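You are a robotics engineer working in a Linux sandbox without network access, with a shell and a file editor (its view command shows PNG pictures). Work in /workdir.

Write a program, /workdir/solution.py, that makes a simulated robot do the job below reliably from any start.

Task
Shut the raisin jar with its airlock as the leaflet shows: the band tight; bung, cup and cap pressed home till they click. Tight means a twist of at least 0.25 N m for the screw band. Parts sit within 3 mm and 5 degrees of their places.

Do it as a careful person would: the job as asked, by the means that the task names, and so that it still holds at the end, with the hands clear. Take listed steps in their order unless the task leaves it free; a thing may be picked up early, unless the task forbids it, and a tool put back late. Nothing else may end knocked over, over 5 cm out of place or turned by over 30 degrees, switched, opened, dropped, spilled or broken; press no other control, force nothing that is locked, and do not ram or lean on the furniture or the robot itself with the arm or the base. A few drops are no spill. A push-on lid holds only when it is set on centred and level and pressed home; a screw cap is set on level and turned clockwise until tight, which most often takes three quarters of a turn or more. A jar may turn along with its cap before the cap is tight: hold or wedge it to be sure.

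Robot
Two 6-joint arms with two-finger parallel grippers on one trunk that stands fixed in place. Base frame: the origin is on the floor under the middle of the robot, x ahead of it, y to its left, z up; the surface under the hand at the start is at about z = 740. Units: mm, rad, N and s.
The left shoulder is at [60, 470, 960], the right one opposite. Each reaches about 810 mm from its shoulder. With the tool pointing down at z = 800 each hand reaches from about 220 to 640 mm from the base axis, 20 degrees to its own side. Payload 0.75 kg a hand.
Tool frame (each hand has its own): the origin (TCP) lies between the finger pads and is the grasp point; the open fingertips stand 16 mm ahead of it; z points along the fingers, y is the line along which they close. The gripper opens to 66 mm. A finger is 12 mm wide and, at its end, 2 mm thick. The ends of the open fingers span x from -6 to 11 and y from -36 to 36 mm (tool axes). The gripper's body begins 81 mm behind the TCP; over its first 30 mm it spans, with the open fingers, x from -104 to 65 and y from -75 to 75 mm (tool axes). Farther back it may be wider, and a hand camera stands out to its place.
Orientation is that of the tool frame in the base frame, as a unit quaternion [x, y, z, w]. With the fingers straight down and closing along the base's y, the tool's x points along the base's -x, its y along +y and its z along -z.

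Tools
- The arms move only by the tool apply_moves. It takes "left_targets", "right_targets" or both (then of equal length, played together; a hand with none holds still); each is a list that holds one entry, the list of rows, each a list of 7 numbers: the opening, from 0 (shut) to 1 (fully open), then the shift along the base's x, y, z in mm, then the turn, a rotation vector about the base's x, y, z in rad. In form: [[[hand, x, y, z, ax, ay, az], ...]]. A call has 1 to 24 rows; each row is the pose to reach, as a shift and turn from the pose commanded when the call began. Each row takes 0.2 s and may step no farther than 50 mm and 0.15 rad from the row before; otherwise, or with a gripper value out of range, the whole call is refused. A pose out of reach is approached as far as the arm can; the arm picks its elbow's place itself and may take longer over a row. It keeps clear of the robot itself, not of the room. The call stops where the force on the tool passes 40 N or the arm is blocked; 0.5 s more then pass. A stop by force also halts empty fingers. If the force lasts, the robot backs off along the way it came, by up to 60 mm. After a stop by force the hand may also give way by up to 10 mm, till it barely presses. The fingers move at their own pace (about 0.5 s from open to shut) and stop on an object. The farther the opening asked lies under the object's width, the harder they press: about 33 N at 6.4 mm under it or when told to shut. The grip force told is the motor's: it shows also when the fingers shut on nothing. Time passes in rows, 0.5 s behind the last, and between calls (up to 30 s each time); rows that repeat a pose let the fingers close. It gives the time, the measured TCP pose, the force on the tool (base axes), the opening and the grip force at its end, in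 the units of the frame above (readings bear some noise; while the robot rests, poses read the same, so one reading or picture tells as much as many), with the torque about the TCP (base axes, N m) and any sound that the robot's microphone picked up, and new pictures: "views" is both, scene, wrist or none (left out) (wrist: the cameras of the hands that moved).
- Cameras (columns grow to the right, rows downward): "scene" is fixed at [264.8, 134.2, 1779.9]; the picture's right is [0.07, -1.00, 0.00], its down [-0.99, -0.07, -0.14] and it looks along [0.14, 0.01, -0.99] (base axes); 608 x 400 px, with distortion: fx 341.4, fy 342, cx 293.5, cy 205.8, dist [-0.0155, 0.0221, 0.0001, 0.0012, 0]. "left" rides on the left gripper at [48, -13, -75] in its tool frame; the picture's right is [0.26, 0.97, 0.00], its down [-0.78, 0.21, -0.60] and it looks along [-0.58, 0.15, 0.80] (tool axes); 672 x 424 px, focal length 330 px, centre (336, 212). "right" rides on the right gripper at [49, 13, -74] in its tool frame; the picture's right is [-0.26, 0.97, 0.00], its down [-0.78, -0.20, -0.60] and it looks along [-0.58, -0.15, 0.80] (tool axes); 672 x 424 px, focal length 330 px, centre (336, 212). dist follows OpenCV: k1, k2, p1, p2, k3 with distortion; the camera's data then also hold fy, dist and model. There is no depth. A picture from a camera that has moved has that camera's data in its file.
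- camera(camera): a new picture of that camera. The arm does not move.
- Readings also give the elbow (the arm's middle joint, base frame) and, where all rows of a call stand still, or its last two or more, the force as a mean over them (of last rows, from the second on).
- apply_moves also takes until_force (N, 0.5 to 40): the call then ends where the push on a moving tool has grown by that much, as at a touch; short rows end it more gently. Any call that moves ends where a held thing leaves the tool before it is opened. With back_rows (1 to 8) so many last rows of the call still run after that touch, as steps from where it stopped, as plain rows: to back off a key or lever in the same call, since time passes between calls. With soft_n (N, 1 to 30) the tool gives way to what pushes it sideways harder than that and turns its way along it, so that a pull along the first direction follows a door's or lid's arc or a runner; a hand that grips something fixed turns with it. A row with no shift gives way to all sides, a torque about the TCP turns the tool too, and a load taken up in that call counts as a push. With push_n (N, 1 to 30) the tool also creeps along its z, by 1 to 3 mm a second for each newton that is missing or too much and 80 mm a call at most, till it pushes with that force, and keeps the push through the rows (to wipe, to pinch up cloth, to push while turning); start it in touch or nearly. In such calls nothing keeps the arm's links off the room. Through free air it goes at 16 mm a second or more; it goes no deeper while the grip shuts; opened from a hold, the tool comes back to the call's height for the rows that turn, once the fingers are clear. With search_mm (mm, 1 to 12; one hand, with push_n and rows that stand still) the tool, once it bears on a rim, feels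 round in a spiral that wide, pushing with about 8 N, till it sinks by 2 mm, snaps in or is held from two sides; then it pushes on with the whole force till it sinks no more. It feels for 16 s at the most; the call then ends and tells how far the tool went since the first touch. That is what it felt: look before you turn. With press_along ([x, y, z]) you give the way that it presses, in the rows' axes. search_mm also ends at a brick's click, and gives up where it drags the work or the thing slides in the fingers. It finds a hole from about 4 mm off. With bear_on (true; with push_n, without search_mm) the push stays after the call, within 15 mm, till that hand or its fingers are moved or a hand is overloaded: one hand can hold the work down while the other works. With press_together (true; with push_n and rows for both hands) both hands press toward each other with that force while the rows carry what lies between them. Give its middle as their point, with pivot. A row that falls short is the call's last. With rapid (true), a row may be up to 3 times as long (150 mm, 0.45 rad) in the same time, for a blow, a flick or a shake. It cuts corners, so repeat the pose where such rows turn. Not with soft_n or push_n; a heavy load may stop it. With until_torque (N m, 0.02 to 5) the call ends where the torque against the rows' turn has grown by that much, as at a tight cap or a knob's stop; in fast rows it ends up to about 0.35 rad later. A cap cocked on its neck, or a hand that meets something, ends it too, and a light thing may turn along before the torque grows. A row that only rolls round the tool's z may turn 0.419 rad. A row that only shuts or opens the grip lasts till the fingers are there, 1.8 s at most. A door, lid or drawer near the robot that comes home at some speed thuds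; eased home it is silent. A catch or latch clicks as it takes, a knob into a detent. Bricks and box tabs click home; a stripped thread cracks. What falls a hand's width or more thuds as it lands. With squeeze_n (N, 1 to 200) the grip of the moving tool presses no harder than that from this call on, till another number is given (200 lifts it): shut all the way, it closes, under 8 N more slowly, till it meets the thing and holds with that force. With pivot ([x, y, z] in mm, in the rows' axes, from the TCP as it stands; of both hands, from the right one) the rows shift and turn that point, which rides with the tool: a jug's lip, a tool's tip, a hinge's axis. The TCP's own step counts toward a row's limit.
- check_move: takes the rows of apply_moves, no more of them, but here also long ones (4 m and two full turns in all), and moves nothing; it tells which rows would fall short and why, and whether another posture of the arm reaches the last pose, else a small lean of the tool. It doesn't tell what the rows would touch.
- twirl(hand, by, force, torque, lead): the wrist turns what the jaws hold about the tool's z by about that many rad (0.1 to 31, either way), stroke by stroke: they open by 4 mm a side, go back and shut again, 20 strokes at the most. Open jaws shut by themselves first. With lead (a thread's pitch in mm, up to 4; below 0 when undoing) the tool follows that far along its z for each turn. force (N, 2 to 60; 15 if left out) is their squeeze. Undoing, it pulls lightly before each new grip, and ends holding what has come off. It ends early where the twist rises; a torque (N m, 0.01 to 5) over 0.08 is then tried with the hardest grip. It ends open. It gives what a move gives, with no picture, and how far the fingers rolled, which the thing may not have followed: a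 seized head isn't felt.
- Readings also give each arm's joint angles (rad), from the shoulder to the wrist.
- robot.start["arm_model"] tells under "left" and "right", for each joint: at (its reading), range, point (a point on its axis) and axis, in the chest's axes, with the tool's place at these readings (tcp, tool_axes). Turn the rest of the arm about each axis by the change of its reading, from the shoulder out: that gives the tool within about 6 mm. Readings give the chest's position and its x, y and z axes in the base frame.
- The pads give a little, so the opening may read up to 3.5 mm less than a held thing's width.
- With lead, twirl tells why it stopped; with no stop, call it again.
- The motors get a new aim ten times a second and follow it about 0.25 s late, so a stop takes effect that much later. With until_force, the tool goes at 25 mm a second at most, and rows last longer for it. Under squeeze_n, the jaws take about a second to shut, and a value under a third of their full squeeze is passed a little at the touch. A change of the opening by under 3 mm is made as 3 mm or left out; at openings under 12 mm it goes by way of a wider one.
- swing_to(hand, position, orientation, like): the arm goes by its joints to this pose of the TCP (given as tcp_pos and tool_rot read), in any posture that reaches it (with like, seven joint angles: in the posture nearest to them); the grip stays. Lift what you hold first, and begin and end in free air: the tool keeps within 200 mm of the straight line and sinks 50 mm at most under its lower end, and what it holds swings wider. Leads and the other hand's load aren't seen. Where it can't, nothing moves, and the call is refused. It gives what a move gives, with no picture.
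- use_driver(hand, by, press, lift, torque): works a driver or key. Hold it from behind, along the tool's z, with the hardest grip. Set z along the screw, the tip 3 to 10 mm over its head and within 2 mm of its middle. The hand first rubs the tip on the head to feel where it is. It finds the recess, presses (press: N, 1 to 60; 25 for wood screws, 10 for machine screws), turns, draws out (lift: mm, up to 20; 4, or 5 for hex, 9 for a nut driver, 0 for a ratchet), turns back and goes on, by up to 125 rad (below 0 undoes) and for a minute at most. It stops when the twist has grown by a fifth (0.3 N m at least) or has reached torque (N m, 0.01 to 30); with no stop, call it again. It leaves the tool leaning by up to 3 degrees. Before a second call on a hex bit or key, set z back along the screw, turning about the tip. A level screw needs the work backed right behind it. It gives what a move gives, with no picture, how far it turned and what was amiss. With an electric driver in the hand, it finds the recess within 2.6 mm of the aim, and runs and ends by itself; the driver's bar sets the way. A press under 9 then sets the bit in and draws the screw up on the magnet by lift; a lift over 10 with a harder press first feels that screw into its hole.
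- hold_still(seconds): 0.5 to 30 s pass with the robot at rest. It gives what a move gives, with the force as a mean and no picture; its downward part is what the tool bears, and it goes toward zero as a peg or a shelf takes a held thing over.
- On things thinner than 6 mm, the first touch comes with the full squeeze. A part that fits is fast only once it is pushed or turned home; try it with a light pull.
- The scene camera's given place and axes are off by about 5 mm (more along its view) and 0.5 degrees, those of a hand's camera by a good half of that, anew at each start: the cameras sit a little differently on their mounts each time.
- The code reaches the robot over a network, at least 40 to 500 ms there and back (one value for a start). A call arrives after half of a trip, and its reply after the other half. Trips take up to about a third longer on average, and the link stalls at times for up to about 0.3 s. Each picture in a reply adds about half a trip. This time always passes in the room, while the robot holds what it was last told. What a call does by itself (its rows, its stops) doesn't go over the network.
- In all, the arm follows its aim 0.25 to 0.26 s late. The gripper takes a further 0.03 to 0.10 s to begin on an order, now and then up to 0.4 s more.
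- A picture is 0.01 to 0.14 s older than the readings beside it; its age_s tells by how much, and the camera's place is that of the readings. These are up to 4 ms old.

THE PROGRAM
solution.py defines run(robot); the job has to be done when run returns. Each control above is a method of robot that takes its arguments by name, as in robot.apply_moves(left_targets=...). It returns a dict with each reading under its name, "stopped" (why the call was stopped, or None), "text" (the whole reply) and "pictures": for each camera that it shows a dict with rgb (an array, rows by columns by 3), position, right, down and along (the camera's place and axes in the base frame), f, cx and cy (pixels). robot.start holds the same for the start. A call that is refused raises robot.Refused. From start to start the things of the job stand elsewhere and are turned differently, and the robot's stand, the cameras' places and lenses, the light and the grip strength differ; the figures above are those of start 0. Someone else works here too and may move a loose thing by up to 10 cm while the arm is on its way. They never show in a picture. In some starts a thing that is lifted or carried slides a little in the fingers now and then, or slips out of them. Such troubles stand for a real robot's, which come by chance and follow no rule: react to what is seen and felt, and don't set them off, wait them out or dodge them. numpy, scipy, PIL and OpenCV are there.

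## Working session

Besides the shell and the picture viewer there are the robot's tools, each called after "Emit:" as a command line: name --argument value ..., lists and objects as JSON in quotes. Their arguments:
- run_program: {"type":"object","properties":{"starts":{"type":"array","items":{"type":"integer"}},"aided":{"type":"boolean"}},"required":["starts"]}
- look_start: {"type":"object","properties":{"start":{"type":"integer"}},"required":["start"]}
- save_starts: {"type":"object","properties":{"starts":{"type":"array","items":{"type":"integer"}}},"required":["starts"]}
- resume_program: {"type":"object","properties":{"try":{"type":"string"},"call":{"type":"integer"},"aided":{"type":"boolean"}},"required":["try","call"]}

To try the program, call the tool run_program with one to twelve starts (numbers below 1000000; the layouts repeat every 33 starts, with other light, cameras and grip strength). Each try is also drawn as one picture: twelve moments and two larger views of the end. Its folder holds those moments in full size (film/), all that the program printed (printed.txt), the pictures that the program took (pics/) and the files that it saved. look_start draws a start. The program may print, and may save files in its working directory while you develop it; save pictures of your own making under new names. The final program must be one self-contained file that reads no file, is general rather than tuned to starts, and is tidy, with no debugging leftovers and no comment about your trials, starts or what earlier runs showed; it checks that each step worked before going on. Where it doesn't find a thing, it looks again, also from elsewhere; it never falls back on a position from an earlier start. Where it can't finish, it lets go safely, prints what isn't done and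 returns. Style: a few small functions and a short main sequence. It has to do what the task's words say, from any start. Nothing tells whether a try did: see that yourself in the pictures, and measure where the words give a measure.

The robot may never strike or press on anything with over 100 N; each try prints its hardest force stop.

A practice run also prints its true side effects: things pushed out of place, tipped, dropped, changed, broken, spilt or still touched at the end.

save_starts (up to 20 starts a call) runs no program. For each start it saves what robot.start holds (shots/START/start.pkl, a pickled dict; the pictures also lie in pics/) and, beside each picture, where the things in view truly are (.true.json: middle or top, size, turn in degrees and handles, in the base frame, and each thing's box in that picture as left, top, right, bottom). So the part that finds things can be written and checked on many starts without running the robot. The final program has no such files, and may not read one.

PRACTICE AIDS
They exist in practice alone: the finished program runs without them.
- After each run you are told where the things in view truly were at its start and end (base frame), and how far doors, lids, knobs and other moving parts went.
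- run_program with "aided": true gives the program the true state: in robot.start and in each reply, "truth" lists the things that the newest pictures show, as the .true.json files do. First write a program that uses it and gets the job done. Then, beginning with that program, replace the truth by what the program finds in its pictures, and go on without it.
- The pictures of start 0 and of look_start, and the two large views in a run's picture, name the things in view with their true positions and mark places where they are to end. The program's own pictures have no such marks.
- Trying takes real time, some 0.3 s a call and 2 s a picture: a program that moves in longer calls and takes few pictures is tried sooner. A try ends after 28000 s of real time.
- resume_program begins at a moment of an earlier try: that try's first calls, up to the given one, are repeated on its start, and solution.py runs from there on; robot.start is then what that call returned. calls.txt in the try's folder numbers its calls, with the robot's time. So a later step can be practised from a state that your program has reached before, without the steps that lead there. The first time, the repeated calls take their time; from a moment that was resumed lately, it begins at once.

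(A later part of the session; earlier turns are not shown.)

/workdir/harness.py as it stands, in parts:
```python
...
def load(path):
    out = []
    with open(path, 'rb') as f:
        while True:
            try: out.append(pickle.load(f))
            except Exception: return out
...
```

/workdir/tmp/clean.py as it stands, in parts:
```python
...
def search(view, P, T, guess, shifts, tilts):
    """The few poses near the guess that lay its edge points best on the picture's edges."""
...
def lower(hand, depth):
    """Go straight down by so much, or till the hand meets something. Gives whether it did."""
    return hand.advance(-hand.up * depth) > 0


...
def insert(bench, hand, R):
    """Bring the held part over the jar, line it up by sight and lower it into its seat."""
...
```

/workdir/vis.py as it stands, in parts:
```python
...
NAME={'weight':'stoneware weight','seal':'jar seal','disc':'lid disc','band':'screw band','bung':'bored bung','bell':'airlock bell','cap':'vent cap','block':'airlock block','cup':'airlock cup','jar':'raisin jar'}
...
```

View /workdir/tmp/s.png

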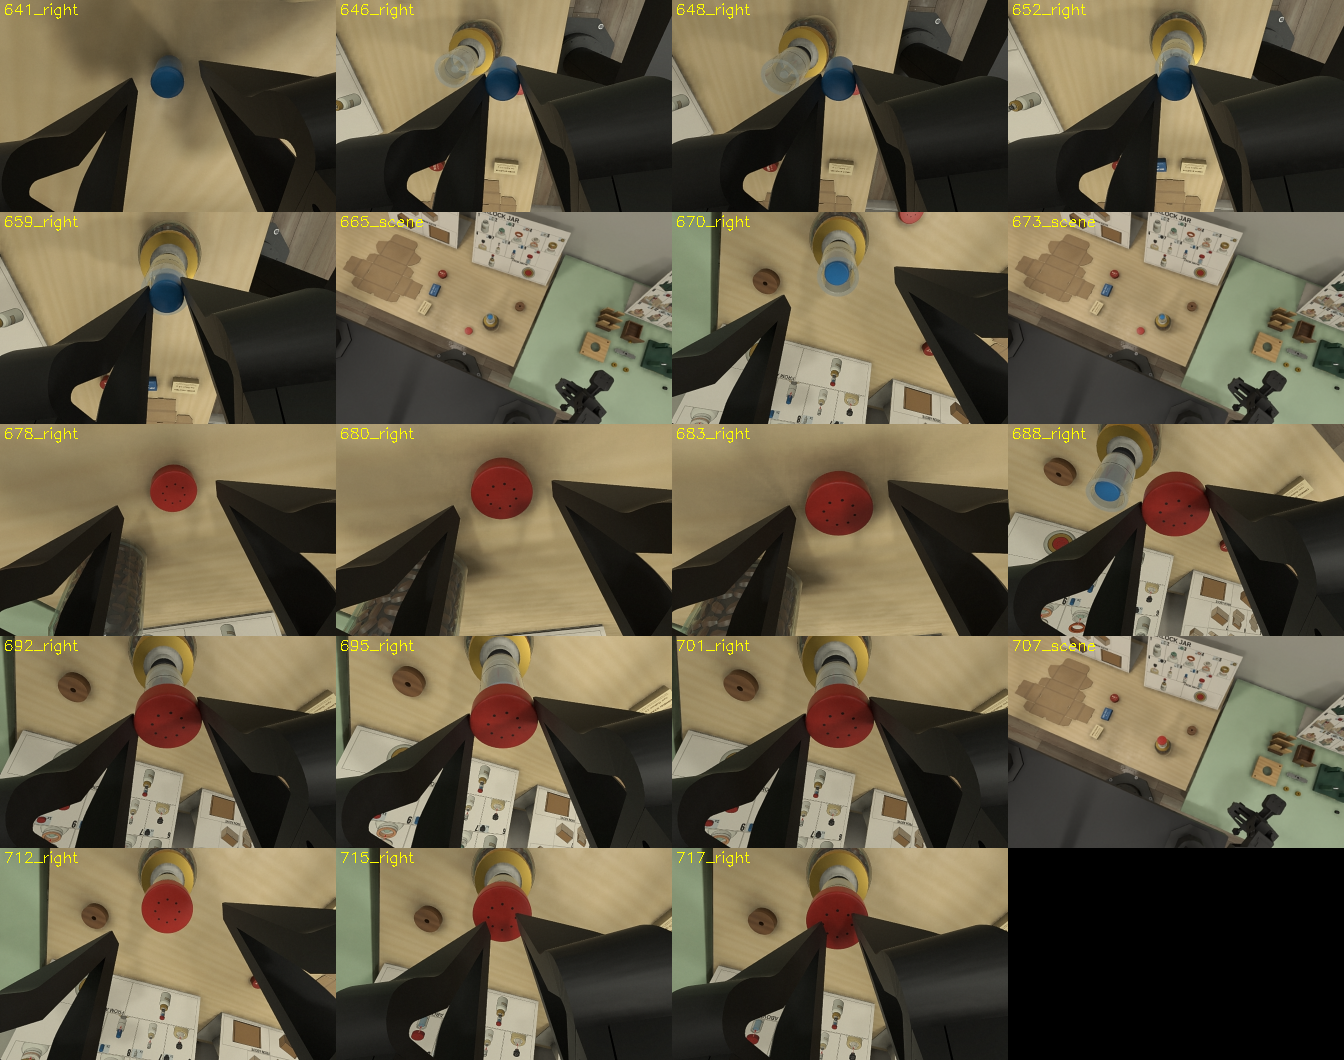

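```bash
cd /workdir && cat > tmp/capz.py <<'E'
import sys,glob; sys.path.insert(0,'/workdir')
import harness
from vis import NAME
for f in sorted(glob.glob('runs/047*/tape.pkl'))[:12]:
    T=harness.load(f); out=[]
    for i,(n,k,r) in enumerate(T):
        h=str(r.get('heard'))
        if 'snap' in h or 'click' in h: out.append(f'[{i}:{h[:28]}]')
        for t in r.get('truth') or []:
            if t['name']==NAME['cap'] and t['centre'][2]>930 and abs(t['centre'][2]-945)<5: out.append(f"{i}:cap{t['centre'][2]}")
    print(f[5:-9],len(T),' '.join(out))
E
python3 tmp/capz.py; tail -n1 runs/047*/out.txt | grep -o "<cap[^>]*>" | tr '\n' ' '
```

```text
047_start1005 839 [654:snap] [726:snap] 806:cap948.0 807:cap946.0 808:cap946.0 809:cap945.0 810:cap945.0 811:cap945.0 812:cap945.0 813:cap945.0 814:cap945.0 815:cap945.0 816:cap945.0 817:cap945.0 818:cap945.0 819:cap945.0 820:cap945.0 821:cap945.0 822:cap945.0 823:cap945.0 824:cap945.0 825:cap945.0 826:cap945.0 827:cap945.0 828:cap945.0 829:cap945.0 [830:snap] 830:cap944.0 831:cap944.0 832:cap944.0 833:cap944.0 834:cap944.0 835:cap944.0 836:cap944.0 837:cap944.0 838:cap944.0
047_start1006 760 [544:snap] [617:snap] 727:cap948.0 728:cap945.0 729:cap945.0 730:cap945.0 731:cap945.0 732:cap945.0 733:cap945.0 734:cap945.0 735:cap945.0 736:cap945.0 737:cap945.0 738:cap945.0 739:cap945.0 740:cap945.0 741:cap945.0 742:cap945.0 743:cap945.0 744:cap945.0 745:cap945.0 746:cap945.0 747:cap945.0 748:cap945.0 [749:snap] 749:cap944.0 750:cap944.0 751:cap944.0 752:cap944.0 [753:snap] 753:cap944.0 754:cap944.0 755:cap944.0 756:cap944.0 757:cap944.0 758:cap944.0 759:cap944.0
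047_start1007 705 [513:snap] [572:snap] 677:cap948.0 678:cap945.0 679:cap945.0 680:cap945.0 681:cap945.0 682:cap945.0 683:cap945.0 684:cap945.0 685:cap945.0 686:cap945.0 687:cap945.0 688:cap945.0 689:cap945.0 690:cap945.0 691:cap945.0 692:cap945.0 693:cap945.0 694:cap945.0 695:cap945.0 696:cap945.0 697:cap945.0 698:cap945.0 699:cap945.0 [700:snap] 700:cap944.0 701:cap944.0 702:cap944.0 703:cap944.0 704:cap944.0
047_start1010 605 [414:snap] [479:snap] 576:cap948.0 577:cap945.0 578:cap945.0 579:cap945.0 580:cap945.0 581:cap945.0 582:cap945.0 583:cap945.0 584:cap945.0 585:cap945.0 586:cap945.0 587:cap945.0 588:cap945.0 589:cap945.0 590:cap945.0 591:cap945.0 592:cap945.0 593:cap945.0 594:cap945.0 595:cap945.0 596:cap945.0 597:cap945.0 598:cap945.0 599:cap945.0 [600:snap] 600:cap944.0 601:cap944.0 602:cap944.0 603:cap944.0 604:cap944.0
047_start1011 592 [428:snap] [490:snap] 563:cap945.0 564:cap945.0 565:cap945.0 566:cap945.0 567:cap945.0 568:cap945.0 569:cap945.0 570:cap945.0 571:cap945.0 572:cap945.0 573:cap945.0 574:cap945.0 575:cap945.0 576:cap945.0 577:cap945.0 578:cap945.0 579:cap945.0 580:cap945.0 581:cap945.0 582:cap945.0 [583:snap] 583:cap944.0 584:cap944.0 585:cap944.0 [586:snap] 586:cap944.0 587:cap944.0 588:cap944.0 589:cap944.0 590:cap944.0 591:cap944.0
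047_start1012 638 [465:snap] [536:snap] 611:cap947.0 612:cap947.0 613:cap945.0 614:cap945.0 615:cap945.0 616:cap945.0 617:cap945.0 618:cap945.0 619:cap945.0 620:cap945.0 621:cap945.0 622:cap945.0 623:cap945.0 624:cap945.0 625:cap945.0 626:cap945.0 627:cap945.0 628:cap945.0 [629:snap] 629:cap944.0 630:cap944.0 631:cap944.0 [632:snap] 632:cap944.0 633:cap944.0 634:cap944.0 635:cap944.0 636:cap944.0 637:cap944.0
047_start1013 680 [486:snap] [584:snap] 651:cap949.0 652:cap945.0 [653:snap] 653:cap944.0 654:cap944.0 655:cap944.0 656:cap944.0 657:cap944.0 658:cap944.0 659:cap944.0 660:cap944.0 661:cap944.0 662:cap944.0 663:cap944.0 664:cap944.0 665:cap944.0 666:cap944.0 667:cap944.0 668:cap944.0 669:cap944.0 670:cap944.0 671:cap944.0 672:cap944.0 673:cap944.0 674:cap944.0 675:cap944.0 676:cap944.0 677:cap944.0 678:cap944.0 679:cap944.0
047_start1014 610 [406:snap] [470:snap] 581:cap949.0 582:cap945.0 583:cap945.0 584:cap945.0 585:cap945.0 586:cap945.0 587:cap945.0 588:cap945.0 589:cap945.0 590:cap945.0 591:cap945.0 592:cap945.0 593:cap945.0 594:cap945.0 595:cap945.0 596:cap945.0 597:cap945.0 598:cap945.0 599:cap945.0 600:cap945.0 601:cap945.0 602:cap945.0 603:cap945.0 604:cap945.0 [605:snap] 605:cap944.0 606:cap944.0 607:cap944.0 608:cap944.0 609:cap944.0
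047_start1015 686 [458:snap] [521:snap] 637:cap949.0 638:cap948.0 639:cap948.0 640:cap948.0 641:cap948.0 642:cap948.0 643:cap948.0 644:cap948.0 645:cap948.0 646:cap948.0 647:cap948.0 648:cap948.0 649:cap948.0 650:cap948.0 651:cap948.0 652:cap948.0 653:cap948.0 654:cap948.0 655:cap948.0 656:cap948.0 657:cap945.0 658:cap945.0 659:cap945.0 660:cap945.0 661:cap945.0 662:cap945.0 663:cap945.0 664:cap945.0 665:cap945.0 666:cap945.0 667:cap945.0 668:cap945.0 669:cap945.0 670:cap945.0 671:cap945.0 672:cap945.0 673:cap945.0 674:cap945.0 675:cap945.0 [676:snap] 676:cap944.0 677:cap944.0 678:cap944.0 679:cap944.0 680:cap944.0 681:cap944.0 682:cap944.0 683:cap944.0 684:cap944.0 685:cap944.0
047_start1021 749 [482:snap] [604:snap] 720:cap949.0 721:cap945.0 722:cap945.0 723:cap945.0 724:cap945.0 725:cap945.0 726:cap945.0 727:cap945.0 728:cap945.0 729:cap945.0 730:cap945.0 731:cap945.0 732:cap945.0 733:cap945.0 734:cap945.0 735:cap945.0 736:cap945.0 737:cap945.0 738:cap945.0 739:cap945.0 740:cap945.0 741:cap945.0 742:cap945.0 743:cap945.0 [744:snap] 744:cap944.0 745:cap944.0 746:cap944.0 747:cap944.0 748:cap944.0
047_start1054 754 [419:snap] [618:snap] 724:cap949.0 725:cap945.0 726:cap945.0 727:cap945.0 728:cap945.0 729:cap945.0 730:cap945.0 731:cap945.0 732:cap945.0 733:cap945.0 734:cap945.0 735:cap945.0 736:cap945.0 737:cap945.0 738:cap945.0 739:cap945.0 740:cap945.0 741:cap945.0 742:cap945.0 743:cap945.0 744:cap945.0 [745:snap] 745:cap944.0 746:cap944.0 747:cap944.0 748:cap944.0 749:cap944.0 750:cap944.0 751:cap944.0 752:cap944.0 753:cap944.0
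047_start1087 628 [383:snap] [500:snap] 599:cap948.0 600:cap945.0 [601:snap] 601:cap944.0 602:cap944.0 603:cap944.0 604:cap944.0 605:cap944.0 606:cap944.0 607:cap944.0 608:cap944.0 609:cap944.0 610:cap944.0 611:cap944.0 612:cap944.0 613:cap944.0 614:cap944.0 615:cap944.0 616:cap944.0 617:cap944.0 618:cap944.0 619:cap944.0 620:cap944.0 621:cap944.0 622:cap944.0 623:cap944.0 624:cap944.0 625:cap944.0 626:cap944.0 627:cap944.0
<cap 425,-172 z938-950 yaw175 tilt0> <cap 311,-64 z938-950 yaw128 tilt0> <cap 448,167 z938-950 yaw-69 tilt0> <cap 364,50 z938-950 yaw-133 tilt0> <cap 480,-182 z938-950 yaw-169 tilt0> <cap 340,-103 z938-950 yaw55 tilt0> <cap 401,-170 z938-950 yaw-73 tilt0> <cap 466,167 z938-950 yaw-20 tilt0> <cap 313,-73 z938-950 yaw97 tilt0> <cap 494,283 z938-950 yaw127 tilt0> <cap 515,298 z938-950 yaw144 tilt0> <cap 496,294 z938-950 yaw130 tilt0> 
```

```bash
cd /workdir && cat > tmp/capz2.py <<'E'
import sys,glob; sys.path.insert(0,'/workdir')
import harness, numpy as np
from vis import NAME
for run,a,b in (('047_start1006',746,757),('047_start1011',580,590),('047_start1012',626,636),('047_start1013',650,656),('047_start1013',668,678)):
    T=harness.load(f'runs/{run}/tape.pkl'); print(run)
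    for i in range(a,b):
        n,k,r=T[i]; s='left' if 'left_targets' in k else 'right' if 'right_targets' in k else None
        if not s: print(i,n); continue
        rows=k[s+'_targets'][0]
        tr={t['name']:t for t in r.get('truth') or []}
        print(i,r['time_s'],len(rows),np.round(rows[-1][1:4],1),r[s+'_tcp_pos'],r[s+'_force'],r.get('heard'),[(m,tr[NAME[m]]['centre'],tr[NAME[m]]['tilt']) for m in ('cap','cup','bung') if NAME[m] in tr][:1])
print(T[653][2]['text'][:900])
E
python3 tmp/capz2.py
```

```text
047_start1006
746 1133.7 2 [ 0.9 -0.8 -6.6] [306.1, -59.5, 975.7] [0.2, 1.0, 2.8] None [('cap', [311.0, -63.0, 945.0], 0)]
747 camera
748 1135.0 2 [-0.3  0.4 -6. ] [306.3, -59.1, 970.7] [0.6, 0.9, 2.8] None [('cap', [311.0, -63.0, 945.0], 0)]
749 1135.9 2 [-0.7  0.2 -4.7] [306.1, -59.0, 969.2] [3.4, 2.6, 10.8] snap [('cap', [311.0, -63.0, 944.0], 0)]
750 1136.7 1 [-0.4 -0.  -1.5] [306.0, -59.1, 969.2] [3.5, 4.7, 11.5] None [('cap', [311.0, -63.0, 944.0], 0)]
751 1137.5 1 [ 0.3 -0.3  5. ] [305.8, -59.5, 969.4] [-0.3, -0.8, 4.3] None [('cap', [311.0, -64.0, 944.0], 0)]
752 1139.0 5 [ -2.4  -1.9 -12. ] [305.6, -59.7, 969.1] [1.2, -1.9, 12.6] pop [('cap', [311.0, -64.0, 944.0], 0)]
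753 1140.4 4 [-1.6 -1.3 -7.7] [305.7, -59.4, 969.0] [4.7, 4.4, 20.5] snap [('cap', [311.0, -64.0, 944.0], 0)]
754 1141.8 4 [-1.6 -1.4 -7.5] [305.4, -59.5, 968.5] [1.0, -1.7, 22.6] None [('cap', [311.0, -64.0, 944.0], 0)]
755 1143.8 7 [ 6.   4.2 33.3] [303.6, -61.0, 969.6] [-2.7, -4.4, -1.5] None [('cap', [311.0, -64.0, 944.0], 0)]
756 1145.2 4 [ 2.3 -2.6 39.9] [303.0, -61.8, 1001.6] [-2.4, -3.6, -3.4] None [('cap', [311.0, -64.0, 944.0], 0)]
047_start1011
580 991.8 2 [ 1.3  0.3 -6.7] [483.4, -182.5, 969.4] [2.7, 0.0, 2.6] None [('cap', [480.0, -182.0, 945.0], 0)]
581 camera
582 993.1 2 [-0.  -0.2 -6. ] [483.8, -181.8, 966.6] [6.7, 4.5, 12.2] None [('cap', [480.0, -181.0, 945.0], 0)]
583 994.0 1 [-0.6 -0.4 -2.8] [483.9, -182.3, 965.5] [7.0, 3.3, 11.2] snap [('cap', [480.0, -181.0, 944.0], 0)]
584 995.0 1 [0.  0.1 3.9] [483.5, -182.6, 965.6] [-2.8, -1.9, 4.5] None [('cap', [480.0, -182.0, 944.0], 0)]
585 996.8 6 [ -1.9  -1.8 -13.2] [483.0, -182.8, 965.6] [-2.4, -2.9, 13.2] pop [('cap', [480.0, -182.0, 944.0], 1)]
586 998.3 4 [-1.3 -1.2 -8.2] [483.3, -182.7, 965.6] [0.5, -0.1, 21.1] snap [('cap', [480.0, -182.0, 944.0], 0)]
587 999.8 4 [-1.4 -1.3 -8.1] [483.4, -182.8, 965.6] [2.7, 1.3, 25.4] None [('cap', [480.0, -182.0, 944.0], 0)]
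588 1002.0 8 [ 4.7  4.5 36.5] [482.0, -183.7, 965.8] [-6.7, -5.1, -1.0] None [('cap', [480.0, -182.0, 944.0], 0)]
589 1003.5 4 [ 0.3  1.4 40. ] [482.1, -182.7, 1005.6] [-11.3, -7.7, -4.2] None [('cap', [480.0, -182.0, 944.0], 0)]
047_start1012
626 1046.5 2 [-0.4 -1.  -6.7] [341.8, -106.3, 969.5] [1.7, 1.0, 3.0] None [('cap', [340.0, -103.0, 945.0], 0)]
627 camera
628 1047.9 2 [-0.1 -0.  -6. ] [342.1, -105.8, 965.8] [2.4, 3.2, 7.6] None [('cap', [340.0, -103.0, 945.0], 0)]
629 1048.9 2 [-0.1 -0.  -3.6] [342.4, -105.7, 964.7] [4.3, 3.1, 11.7] snap [('cap', [340.0, -103.0, 944.0], 0)]
630 1049.8 1 [0.1 0.  3.9] [342.0, -106.1, 964.7] [2.5, 2.1, 6.7] None [('cap', [340.0, -103.0, 944.0], 0)]
631 1051.5 5 [ -1.9  -2.3 -11.3] [342.0, -106.2, 964.4] [0.6, 0.3, 13.7] pop [('cap', [340.0, -103.0, 944.0], 0)]
632 1053.0 4 [-1.3 -1.6 -7.3] [342.3, -106.1, 964.4] [2.6, 0.1, 20.9] snap [('cap', [340.0, -103.0, 944.0], 0)]
633 1054.2 3 [-1.4 -1.7 -6.9] [342.3, -106.3, 964.4] [0.8, -1.4, 25.0] None [('cap', [340.0, -103.0, 944.0], 0)]
634 1056.3 7 [ 4.7  5.6 32.3] [340.1, -108.3, 965.3] [-3.0, -4.4, -1.5] None [('cap', [340.0, -103.0, 944.0], 0)]
635 1057.8 4 [ 0.6  0.3 40. ] [340.0, -107.3, 997.0] [-1.3, -1.8, -4.0] None [('cap', [340.0, -103.0, 944.0], 0)]
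047_start1013
650 1096.1 2 [ 0.2  0.1 -6. ] [404.0, -169.4, 966.1] [2.0, -0.1, 4.0] None [('cap', [401.0, -170.0, 954.0], 1)]
651 1097.1 2 [ 0.2 -0.4 -5.6] [403.9, -169.4, 960.7] [1.6, -0.1, 2.5] None [('cap', [401.0, -170.0, 949.0], 1)]
652 1098.1 2 [ 0.3 -0.3 -5.4] [404.0, -168.9, 956.9] [2.2, 0.6, 6.9] None [('cap', [401.0, -170.0, 945.0], 0)]
653 1099.1 2 [ 0.3 -0.6 -3.8] [404.5, -168.9, 955.6] [3.8, 2.3, 12.3] snap [('cap', [401.0, -170.0, 944.0], 0)]
654 1099.9 1 [-0.1 -0.1  3.7] [404.4, -169.0, 955.6] [3.6, 2.5, 8.2] None [('cap', [401.0, -170.0, 944.0], 0)]
655 1101.4 1 [0. 0. 0.] [404.3, -168.9, 955.7] [-0.2, 0.0, -0.9] None [('cap', [401.0, -170.0, 944.0], 0)]
047_start1013
668 1123.8 2 [-0.9  1.3 -5.5] [404.5, -168.1, 969.0] [1.8, 0.3, 3.6] None [('cap', [401.0, -170.0, 944.0], 0)]
669 camera
670 1125.1 2 [ 0.1 -0.1 -6. ] [404.3, -167.9, 965.1] [3.0, 0.4, 8.0] None [('cap', [401.0, -170.0, 944.0], 0)]
671 1126.1 2 [ 0.4 -0.4 -3.8] [404.8, -167.5, 965.2] [3.7, 2.2, 13.2] None [('cap', [402.0, -169.0, 944.0], 0)]
672 1126.9 1 [-0.1  0.1  5.1] [404.0, -168.3, 965.1] [-0.5, -0.7, 4.6] None [('cap', [401.0, -170.0, 944.0], 0)]
673 1128.5 5 [ -2.   -2.3 -11.3] [404.1, -168.2, 965.0] [1.8, 0.2, 14.8] None [('cap', [401.0, -170.0, 944.0], 0)]
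674 1129.7 3 [-1.4 -1.5 -7.1] [404.1, -168.3, 964.9] [0.5, 0.3, 19.9] None [('cap', [401.0, -170.0, 944.0], 0)]
675 1131.2 3 [-1.5 -1.6 -7. ] [404.0, -168.4, 965.1] [-2.2, -1.6, 25.8] None [('cap', [401.0, -170.0, 944.0], 0)]
676 1133.2 7 [ 4.7  5.5 32.3] [401.9, -170.3, 965.4] [-3.5, -5.2, -1.5] None [('cap', [401.0, -170.0, 944.0], 0)]
677 1134.6 4 [-0.8  0.7 40. ] [402.1, -168.9, 998.7] [-2.4, -2.3, -3.8] None [('cap', [401.0, -170.0, 944.0], 0)]
time_s: 1099.1
left_tcp_pos: [298.8, 557.3, 1035.5]
left_tool_rot: [-0.171, 0.975, 0.024, 0.139]
left_force: [0.0, -0.5, 0.4]
left_torque: [0.01, -0.02, 0.0]
left_gripper_width: 65.8
left_grip_force: 0.0
left_joint angles: [-0.354, -0.532, 0.0, 2.175, 0.003, 1.216, -0.009]
left_elbow: [-35.1, 435.1, 1249.1]
right_tcp_pos: [404.5, -168.9, 955.6]
right_tool_rot: [-0.376, 0.927, -0.007, 0.0]
right_force: [3.8, 2.3, 12.3]
right_torque: [-0.16, 0.09, 0.08]
right_gripper_width: 38.2
right_grip_force: 12.8
right_joint angles: [0.724, 0.374, 0.0, 1.405, -0.014, 1.368, -0.045]
right_elbow: [184.1, -361.0, 1218.0]
right joints allow a turn about the tool's z of: [2.967, -2.967]
chest position: [-0.0, 0.0, 960.0]
chest axes: [[1.0, 0.0, 0.0002], [0.0, 1.0, 0.0], [-0.0002, 0.0, 1.0]]
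heard: snap
```

```bash
cd /workdir && cat > tmp/heard.py <<'E'
import sys,glob,re,collections
C=collections.Counter()
for f in sorted(glob.glob('runs/0[2-5]*/out.txt')):
    out=[];stage=''
    for l in open(f):
        m=re.search(r'\] (INSERT|PRESS_HOME \w+|PRESS|LET_GO|PICK \w+|SCREW|TRUE_UP \w+)',l)
        if m:
            if m[1].startswith('PICK'): part=m[1][5:]; stage='pick'
            elif m[1].startswith(('PRESS_HOME','TRUE_UP')): stage,part=m[1].split()
            else: stage=m[1]
        m=re.search(r"^\[(\d+)\].*'heard': ([^}]*)",l)
        if m: C[m[2]]+=1; out.append(f"{part}/{stage.lower()}:{m[2].strip(chr(39))}@{m[1]}")
    if any('pop' in o for o in out): print(f[5:-8],' '.join(out))
print(C)
E
python3 tmp/heard.py
```

```text
026_start42 bung/press:snap@396 cup/press:snap@493 cap/insert:snap@564 cap/press:pop@584 cap/press:snap@585
026_start49 bung/press:snap@523 cup/press:snap@587 cap/insert:snap@694 cap/press:pop@719
026_start54 bung/press:snap@464 cup/press:snap@522 cap/press:snap, pop@622 cap/press:snap@623
032_start47 bung/press:snap@429 cup/press:snap@495 cap/insert:snap@600 cap/press:pop@626 cap/press:snap@627
032_start65 bung/press:snap@460 cup/press:snap@525 cap/press_home:snap@675 cap/press:pop@678 cap/press:snap@679
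035_start67 bung/press:snap@489 cup/press:snap@559 cap/insert:snap@683 cap/press:pop@704 cap/press:snap@705
035_start75 bung/press:snap@372 cup/press:snap@430 cap/press:snap@532 cap/press:pop@533
035_start89 bung/press:snap@494 cup/press:snap@672 cap/insert:snap@756 cap/press:pop@777 cap/press:snap@778
035_start92 bung/press:snap@368 cup/press:snap@487 cap/press:snap, pop@641 cap/press:snap@642
041_start202 bung/press:snap@469 cup/press:snap@567 cap/insert:snap@681 cap/press:pop@705 cap/press:snap@706
041_start221 bung/press:snap@438 cup/press:snap@533 cap/insert:snap@605 cap/press:pop@626 cap/press:snap@627
042_start114 bung/press:snap@470 cup/press:snap@549 cap/press_home:snap@639 cap/press:pop@643 cap/press:snap@644
042_start273 bung/press:snap@474 cup/press:snap@572 cap/press_home:snap@694 cap/press:pop@698 cap/press:snap@699
047_start1006 bung/press:snap@544 cup/press:snap@617 cap/press_home:snap@749 cap/press:pop@752 cap/press:snap@753
047_start1011 bung/press:snap@428 cup/press:snap@490 cap/press_home:snap@583 cap/press:pop@585 cap/press:snap@586
047_start1012 bung/press:snap@465 cup/press:snap@536 cap/press_home:snap@629 cap/press:pop@631 cap/press:snap@632
Counter({"'snap'": 200, "'thud'": 42, "'pop'": 14, "'snap, pop'": 2, '\'snap\', \'stopped in row 3 (left hand)\': "the force on the tool changed by as much as was asked; the commanded pose now lies on the row\'s line, as far along as the tool got"': 1, "'thud', 'stopped in row 6 (right hand)': 'the held thing left the tool; the commanded pose is now the measured one'": 1, "'thud', 'stopped in row 14 (left hand)': 'the held thing left the tool; the commanded pose is now the measured one'": 1, "'thud, thud'": 1})
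```

```bash
cd /workdir && for r in 026_start49 035_start75 026_start54; do echo == $r; tail -n 14 runs/$r/out.txt | grep -v "fit \|settle" | cut -c1-420; done; cat > tmp/snapf.py <<'E'
import sys,glob,re,collections
D=collections.defaultdict(list)
for f in sorted(glob.glob('runs/0[3-5]*/out.txt')):
    k=0
    for l in open(f):
        m=re.search(r'\] PRESS_HOME (\w+)',l)
        if m: part=m[1]
        if l.rstrip().endswith('] PRESS'): k=0
        if 'follow/press ' in l:
            k+=1
            m=re.search(r"F \[(.*?)\].*'heard': '(.*?)'",l)
            if m: D[part,m[2]].append((k,round(float(m[1].split(',')[2]))))
for k,v in D.items(): print(k,sorted(v))
E
python3 tmp/snapf.py
```

```text
== 026_start49
[714]   ADV reach_for by [ 0.6 -0.7 -6.3] left 0.0 at [344.   52.6 969.2]
[718]   ADV lower by [  0.8  -0.1 -14. ] left 10.0 at [344.7  52.3 965. ]
[718] PRESS
[719]   follow/press t1121.2 [344.6  53.5 964.7] aim [345.9  56.8 955.8] F [-1.6, 1.2, 13.2] T [0.01, -0.01, 0.11] w18.2 q5 0.05   {'heard': 'pop'}
[720]   follow/press t1122.6 [344.6  53.4 964.6] aim [345.1  58.6 947.4] F [-2.0, 0.2, 18.6] T [0.03, 0.14, 0.05] w18.1 q5 0.05   
[721]   follow/press t1124.0 [344.5  53.6 964.5] aim [344.3  60.5 939.3] F [-2.3, 1.8, 25.4] T [-0.06, 0.1, 0.1] w18.1 q5 0.05   
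[722]   follow/press t1126.2 [343.5  55.5 965.9] aim [346.5  54.2 975.3] F [-3.3, 3.7, 0.1] T [0.04, 0.05, 0.07] w18.2 q5 0.05   
[722] press -> True
[726] END <weight 341,60 z832-855 yaw-96 tilt0> <seal 342,50 z852-861 yaw-46 tilt0> <disc 342,60 z855-876 yaw-2 tilt0> <band 341,60 z846-867 yaw152 tilt0> <bung 342,60 z868-887 yaw-114 tilt0> <bell 341,62 z914-944 yaw-136 tilt0> <cap 342,60 z939-951 yaw117 tilt0> <block 490,-120 z740-760 yaw-90 tilt0> <cup 342,60 z872-948 yaw179 tilt0> <jar 341,60 z740-858 yaw171 tilt0>
== 035_start75
[523]   shows cap True [-0.8299999833106995, 0.8299999833106995, 0.11999999731779099] like0.84
[523]   DOWN cap tilt 0.7 q0.70 z199.3 <cap 427,-162 z939-951 yaw-91 tilt0> <jar 427,-162 z740-858 yaw34 tilt0>
[524]   jaws/press_home t1016.0 [ 429.  -161.5  996.2] aim [ 428.2 -159.2 1002. ] F [2.5, 1.4, 2.8] T [-0.08, 0.02, 0.04] w17.9 q5 0.09 {'squeeze_n': 200}  
[527]   ADV reach_for by [-0.1 -0.5 -5.2] left 0.0 at [ 427.1 -158.   972.5]
[531]   ADV lower by [  0.3   0.1 -14. ] left 9.6 at [ 428.  -157.1  968. ]
[531] PRESS
[532]   follow/press t1026.7 [ 427.6 -157.2  967.2] aim [ 424.9 -158.3  959.6] F [3.6, 2.3, 12.8] T [-0.04, 0.08, 0.0] w17.9 q5 0.10   {'heard': 'snap'}
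[533]   follow/press t1028.4 [ 425.4 -158.5  968.4] aim [ 426.8 -156.5  978.1] F [-0.6, 0.0, 1.3] T [-0.02, 0.06, 0.01] w17.9 q5 0.10   {'heard': 'pop'}
[533] press -> True
[536] END <weight 428,-161 z832-855 yaw-68 tilt0> <seal 435,-158 z852-862 yaw-100 tilt0> <disc 427,-162 z855-876 yaw-101 tilt0> <band 427,-162 z846-867 yaw-59 tilt0> <bung 427,-162 z868-887 yaw65 tilt0> <bell 427,-161 z913-943 yaw5 tilt0> <cap 427,-162 z939-951 yaw-91 tilt0> <block 490,-270 z740-760 yaw-90 tilt0> <cup 427,-162 z872-948 yaw140 tilt0> <jar 427,-162 z740-858 yaw34 tilt0>
== 026_start54
[613]   DOWN cap tilt 7.0 q0.30 z198.7 <cap 486,-169 z937-960 yaw-79 tilt14> <jar 487,-170 z740-858 yaw-130 tilt0>
[618]   ADV reach_for by [-0.6 -0.9 -6.9] left 0.0 at [ 487.1 -171.4  966.6]
[621]   ADV lower by [  0.1  -0.5 -14. ] left 13.4 at [ 486.7 -171.5  966.4]
[621] PRESS
[622]   follow/press t1007.8 [ 486.  -171.7  965.5] aim [ 484.6 -171.3  959.7] F [-6.5, -5.2, 9.2] T [0.05, -0.09, 0.04] w18.3 q5 0.04   {'heard': 'snap, pop'}
[623]   follow/press t1009.1 [ 485.8 -171.6  966. ] aim [ 486.2 -169.2  979.4] F [-1.8, -1.8, -0.4] T [-0.03, 0.09, 0.03] w18.3 q5 0.04   {'heard': 'snap'}
[623] press -> True
[626] END <weight 487,-170 z832-855 yaw174 tilt0> <seal 495,-156 z852-861 yaw42 tilt0> <disc 487,-170 z855-876 yaw122 tilt0> <band 487,-170 z846-867 yaw-33 tilt0> <bung 487,-170 z867-886 yaw-116 tilt0> <bell 484,-171 z913-943 yaw88 tilt0> <cap 487,-170 z938-950 yaw-78 tilt0> <block 490,-270 z740-760 yaw-90 tilt0> <cup 487,-170 z871-947 yaw-159 tilt0> <jar 487,-170 z740-858 yaw-130 tilt0>
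('bung', 'snap') [(2, 18), (2, 21), (2, 22), (2, 22), (3, 21), (3, 22), (3, 22), (3, 22), (3, 22), (3, 22), (3, 23), (3, 23), (3, 23), (3, 23), (3, 23), (3, 23), (3, 23), (3, 24), (3, 24), (3, 24), (3, 24), (3, 24), (3, 24), (3, 24), (3, 24), (3, 24), (3, 24), (3, 24), (3, 24), (3, 24), (3, 24), (3, 24), (3, 24), (3, 25), (3, 25), (3, 25), (3, 25), (3, 25), (3, 25), (3, 25), (3, 25), (3, 25), (3, 25), (3, 26), (3, 26), (3, 26), (3, 26), (3, 26), (3, 26), (3, 26), (3, 27), (3, 29)]
('cup', 'snap') [(2, 14), (2, 15), (2, 15), (2, 16), (2, 16), (2, 17), (2, 17), (2, 17), (2, 17), (2, 17), (2, 17), (2, 17), (2, 17), (2, 17), (2, 18), (2, 18), (2, 18), (2, 18), (2, 18), (2, 18), (2, 18), (2, 18), (2, 18), (2, 18), (2, 18), (2, 18), (2, 19), (2, 19), (2, 19), (2, 20), (2, 20), (2, 20), (2, 20), (2, 20), (2, 20), (2, 20), (2, 20), (2, 20), (2, 21), (2, 21), (2, 21), (2, 21), (2, 21), (3, 22)]
('cap', 'snap') [(1, 8), (1, 10), (1, 10), (1, 10), (1, 10), (1, 11), (1, 11), (1, 12), (1, 12), (1, 13), (1, 13), (1, 16), (2, 3), (2, 16), (2, 16), (2, 20), (2, 21), (2, 21), (2, 21), (3, 24), (3, 24), (4, -1), (4, -1), (4, 0), (4, 1)]
('cap', 'pop') [(1, 11), (1, 12), (1, 13), (1, 13), (1, 14), (2, 1), (2, 18), (2, 21), (3, 26), (3, 26), (3, 27), (3, 28)]
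('cap', 'snap, pop') [(1, 10)]
```

```bash
cd /workdir; cat > tmp/ends.py <<'E'
import glob,re,collections,numpy as np
O=collections.defaultdict(list); N=collections.Counter()
for f in sorted(glob.glob('runs/0[2-5]*/out.txt')):
    if f<'runs/025': continue
    s=open(f).read(); e=s.strip().split('\n')[-1]
    P={m[0]:tuple(map(float,m[1:])) for m in re.findall(r'<(\w+) (-?\d+),(-?\d+) z(\d+)-(\d+) yaw-?\d+ tilt(\d+)>',e)}
    if 'cap' not in P or P['cap'][2]<930 or 'PRELOAD' in s: continue
    h=' '.join(re.findall(r"'heard': '(.*?)'",s)); N[h.count('snap')-h.count('pop')]+=1
    for n in ('weight','bell','disc','bung','cup','cap'):
        O[n].append((round(float(np.hypot(P[n][0]-P['jar'][0],P[n][1]-P['jar'][1])),1),P[n][2],P[n][4],f[5:-8]))
print(N)
for n,v in O.items(): print(n,len(v),'off',dict(sorted(collections.Counter(round(x[0]) for x in v).items())),'z',dict(collections.Counter(x[1] for x in v)),'tilt',dict(collections.Counter(x[2] for x in v)),[x[3] for x in v if x[0]>2.9])
E
python3 tmp/ends.py
```

```text
Counter({3: 47, 2: 3})
weight 50 off {0: 3, 1: 27, 2: 19, 3: 1} z {832.0: 50} tilt {0.0: 50} []
bell 50 off {0: 1, 1: 22, 2: 17, 3: 10} z {913.0: 47, 914.0: 1, 912.0: 2} tilt {0.0: 50} ['026_start54', '030_start58', '032_start43', '035_start64', '042_start239', '042_start72', '047_start1011']
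disc 50 off {0: 18, 1: 32} z {855.0: 50} tilt {0.0: 50} []
bung 50 off {0: 20, 1: 30} z {867.0: 30, 866.0: 18, 868.0: 2} tilt {0.0: 50} []
cup 50 off {0: 20, 1: 30} z {871.0: 48, 872.0: 2} tilt {0.0: 50} []
cap 50 off {0: 20, 1: 30} z {938.0: 45, 939.0: 5} tilt {0.0: 50} []
```

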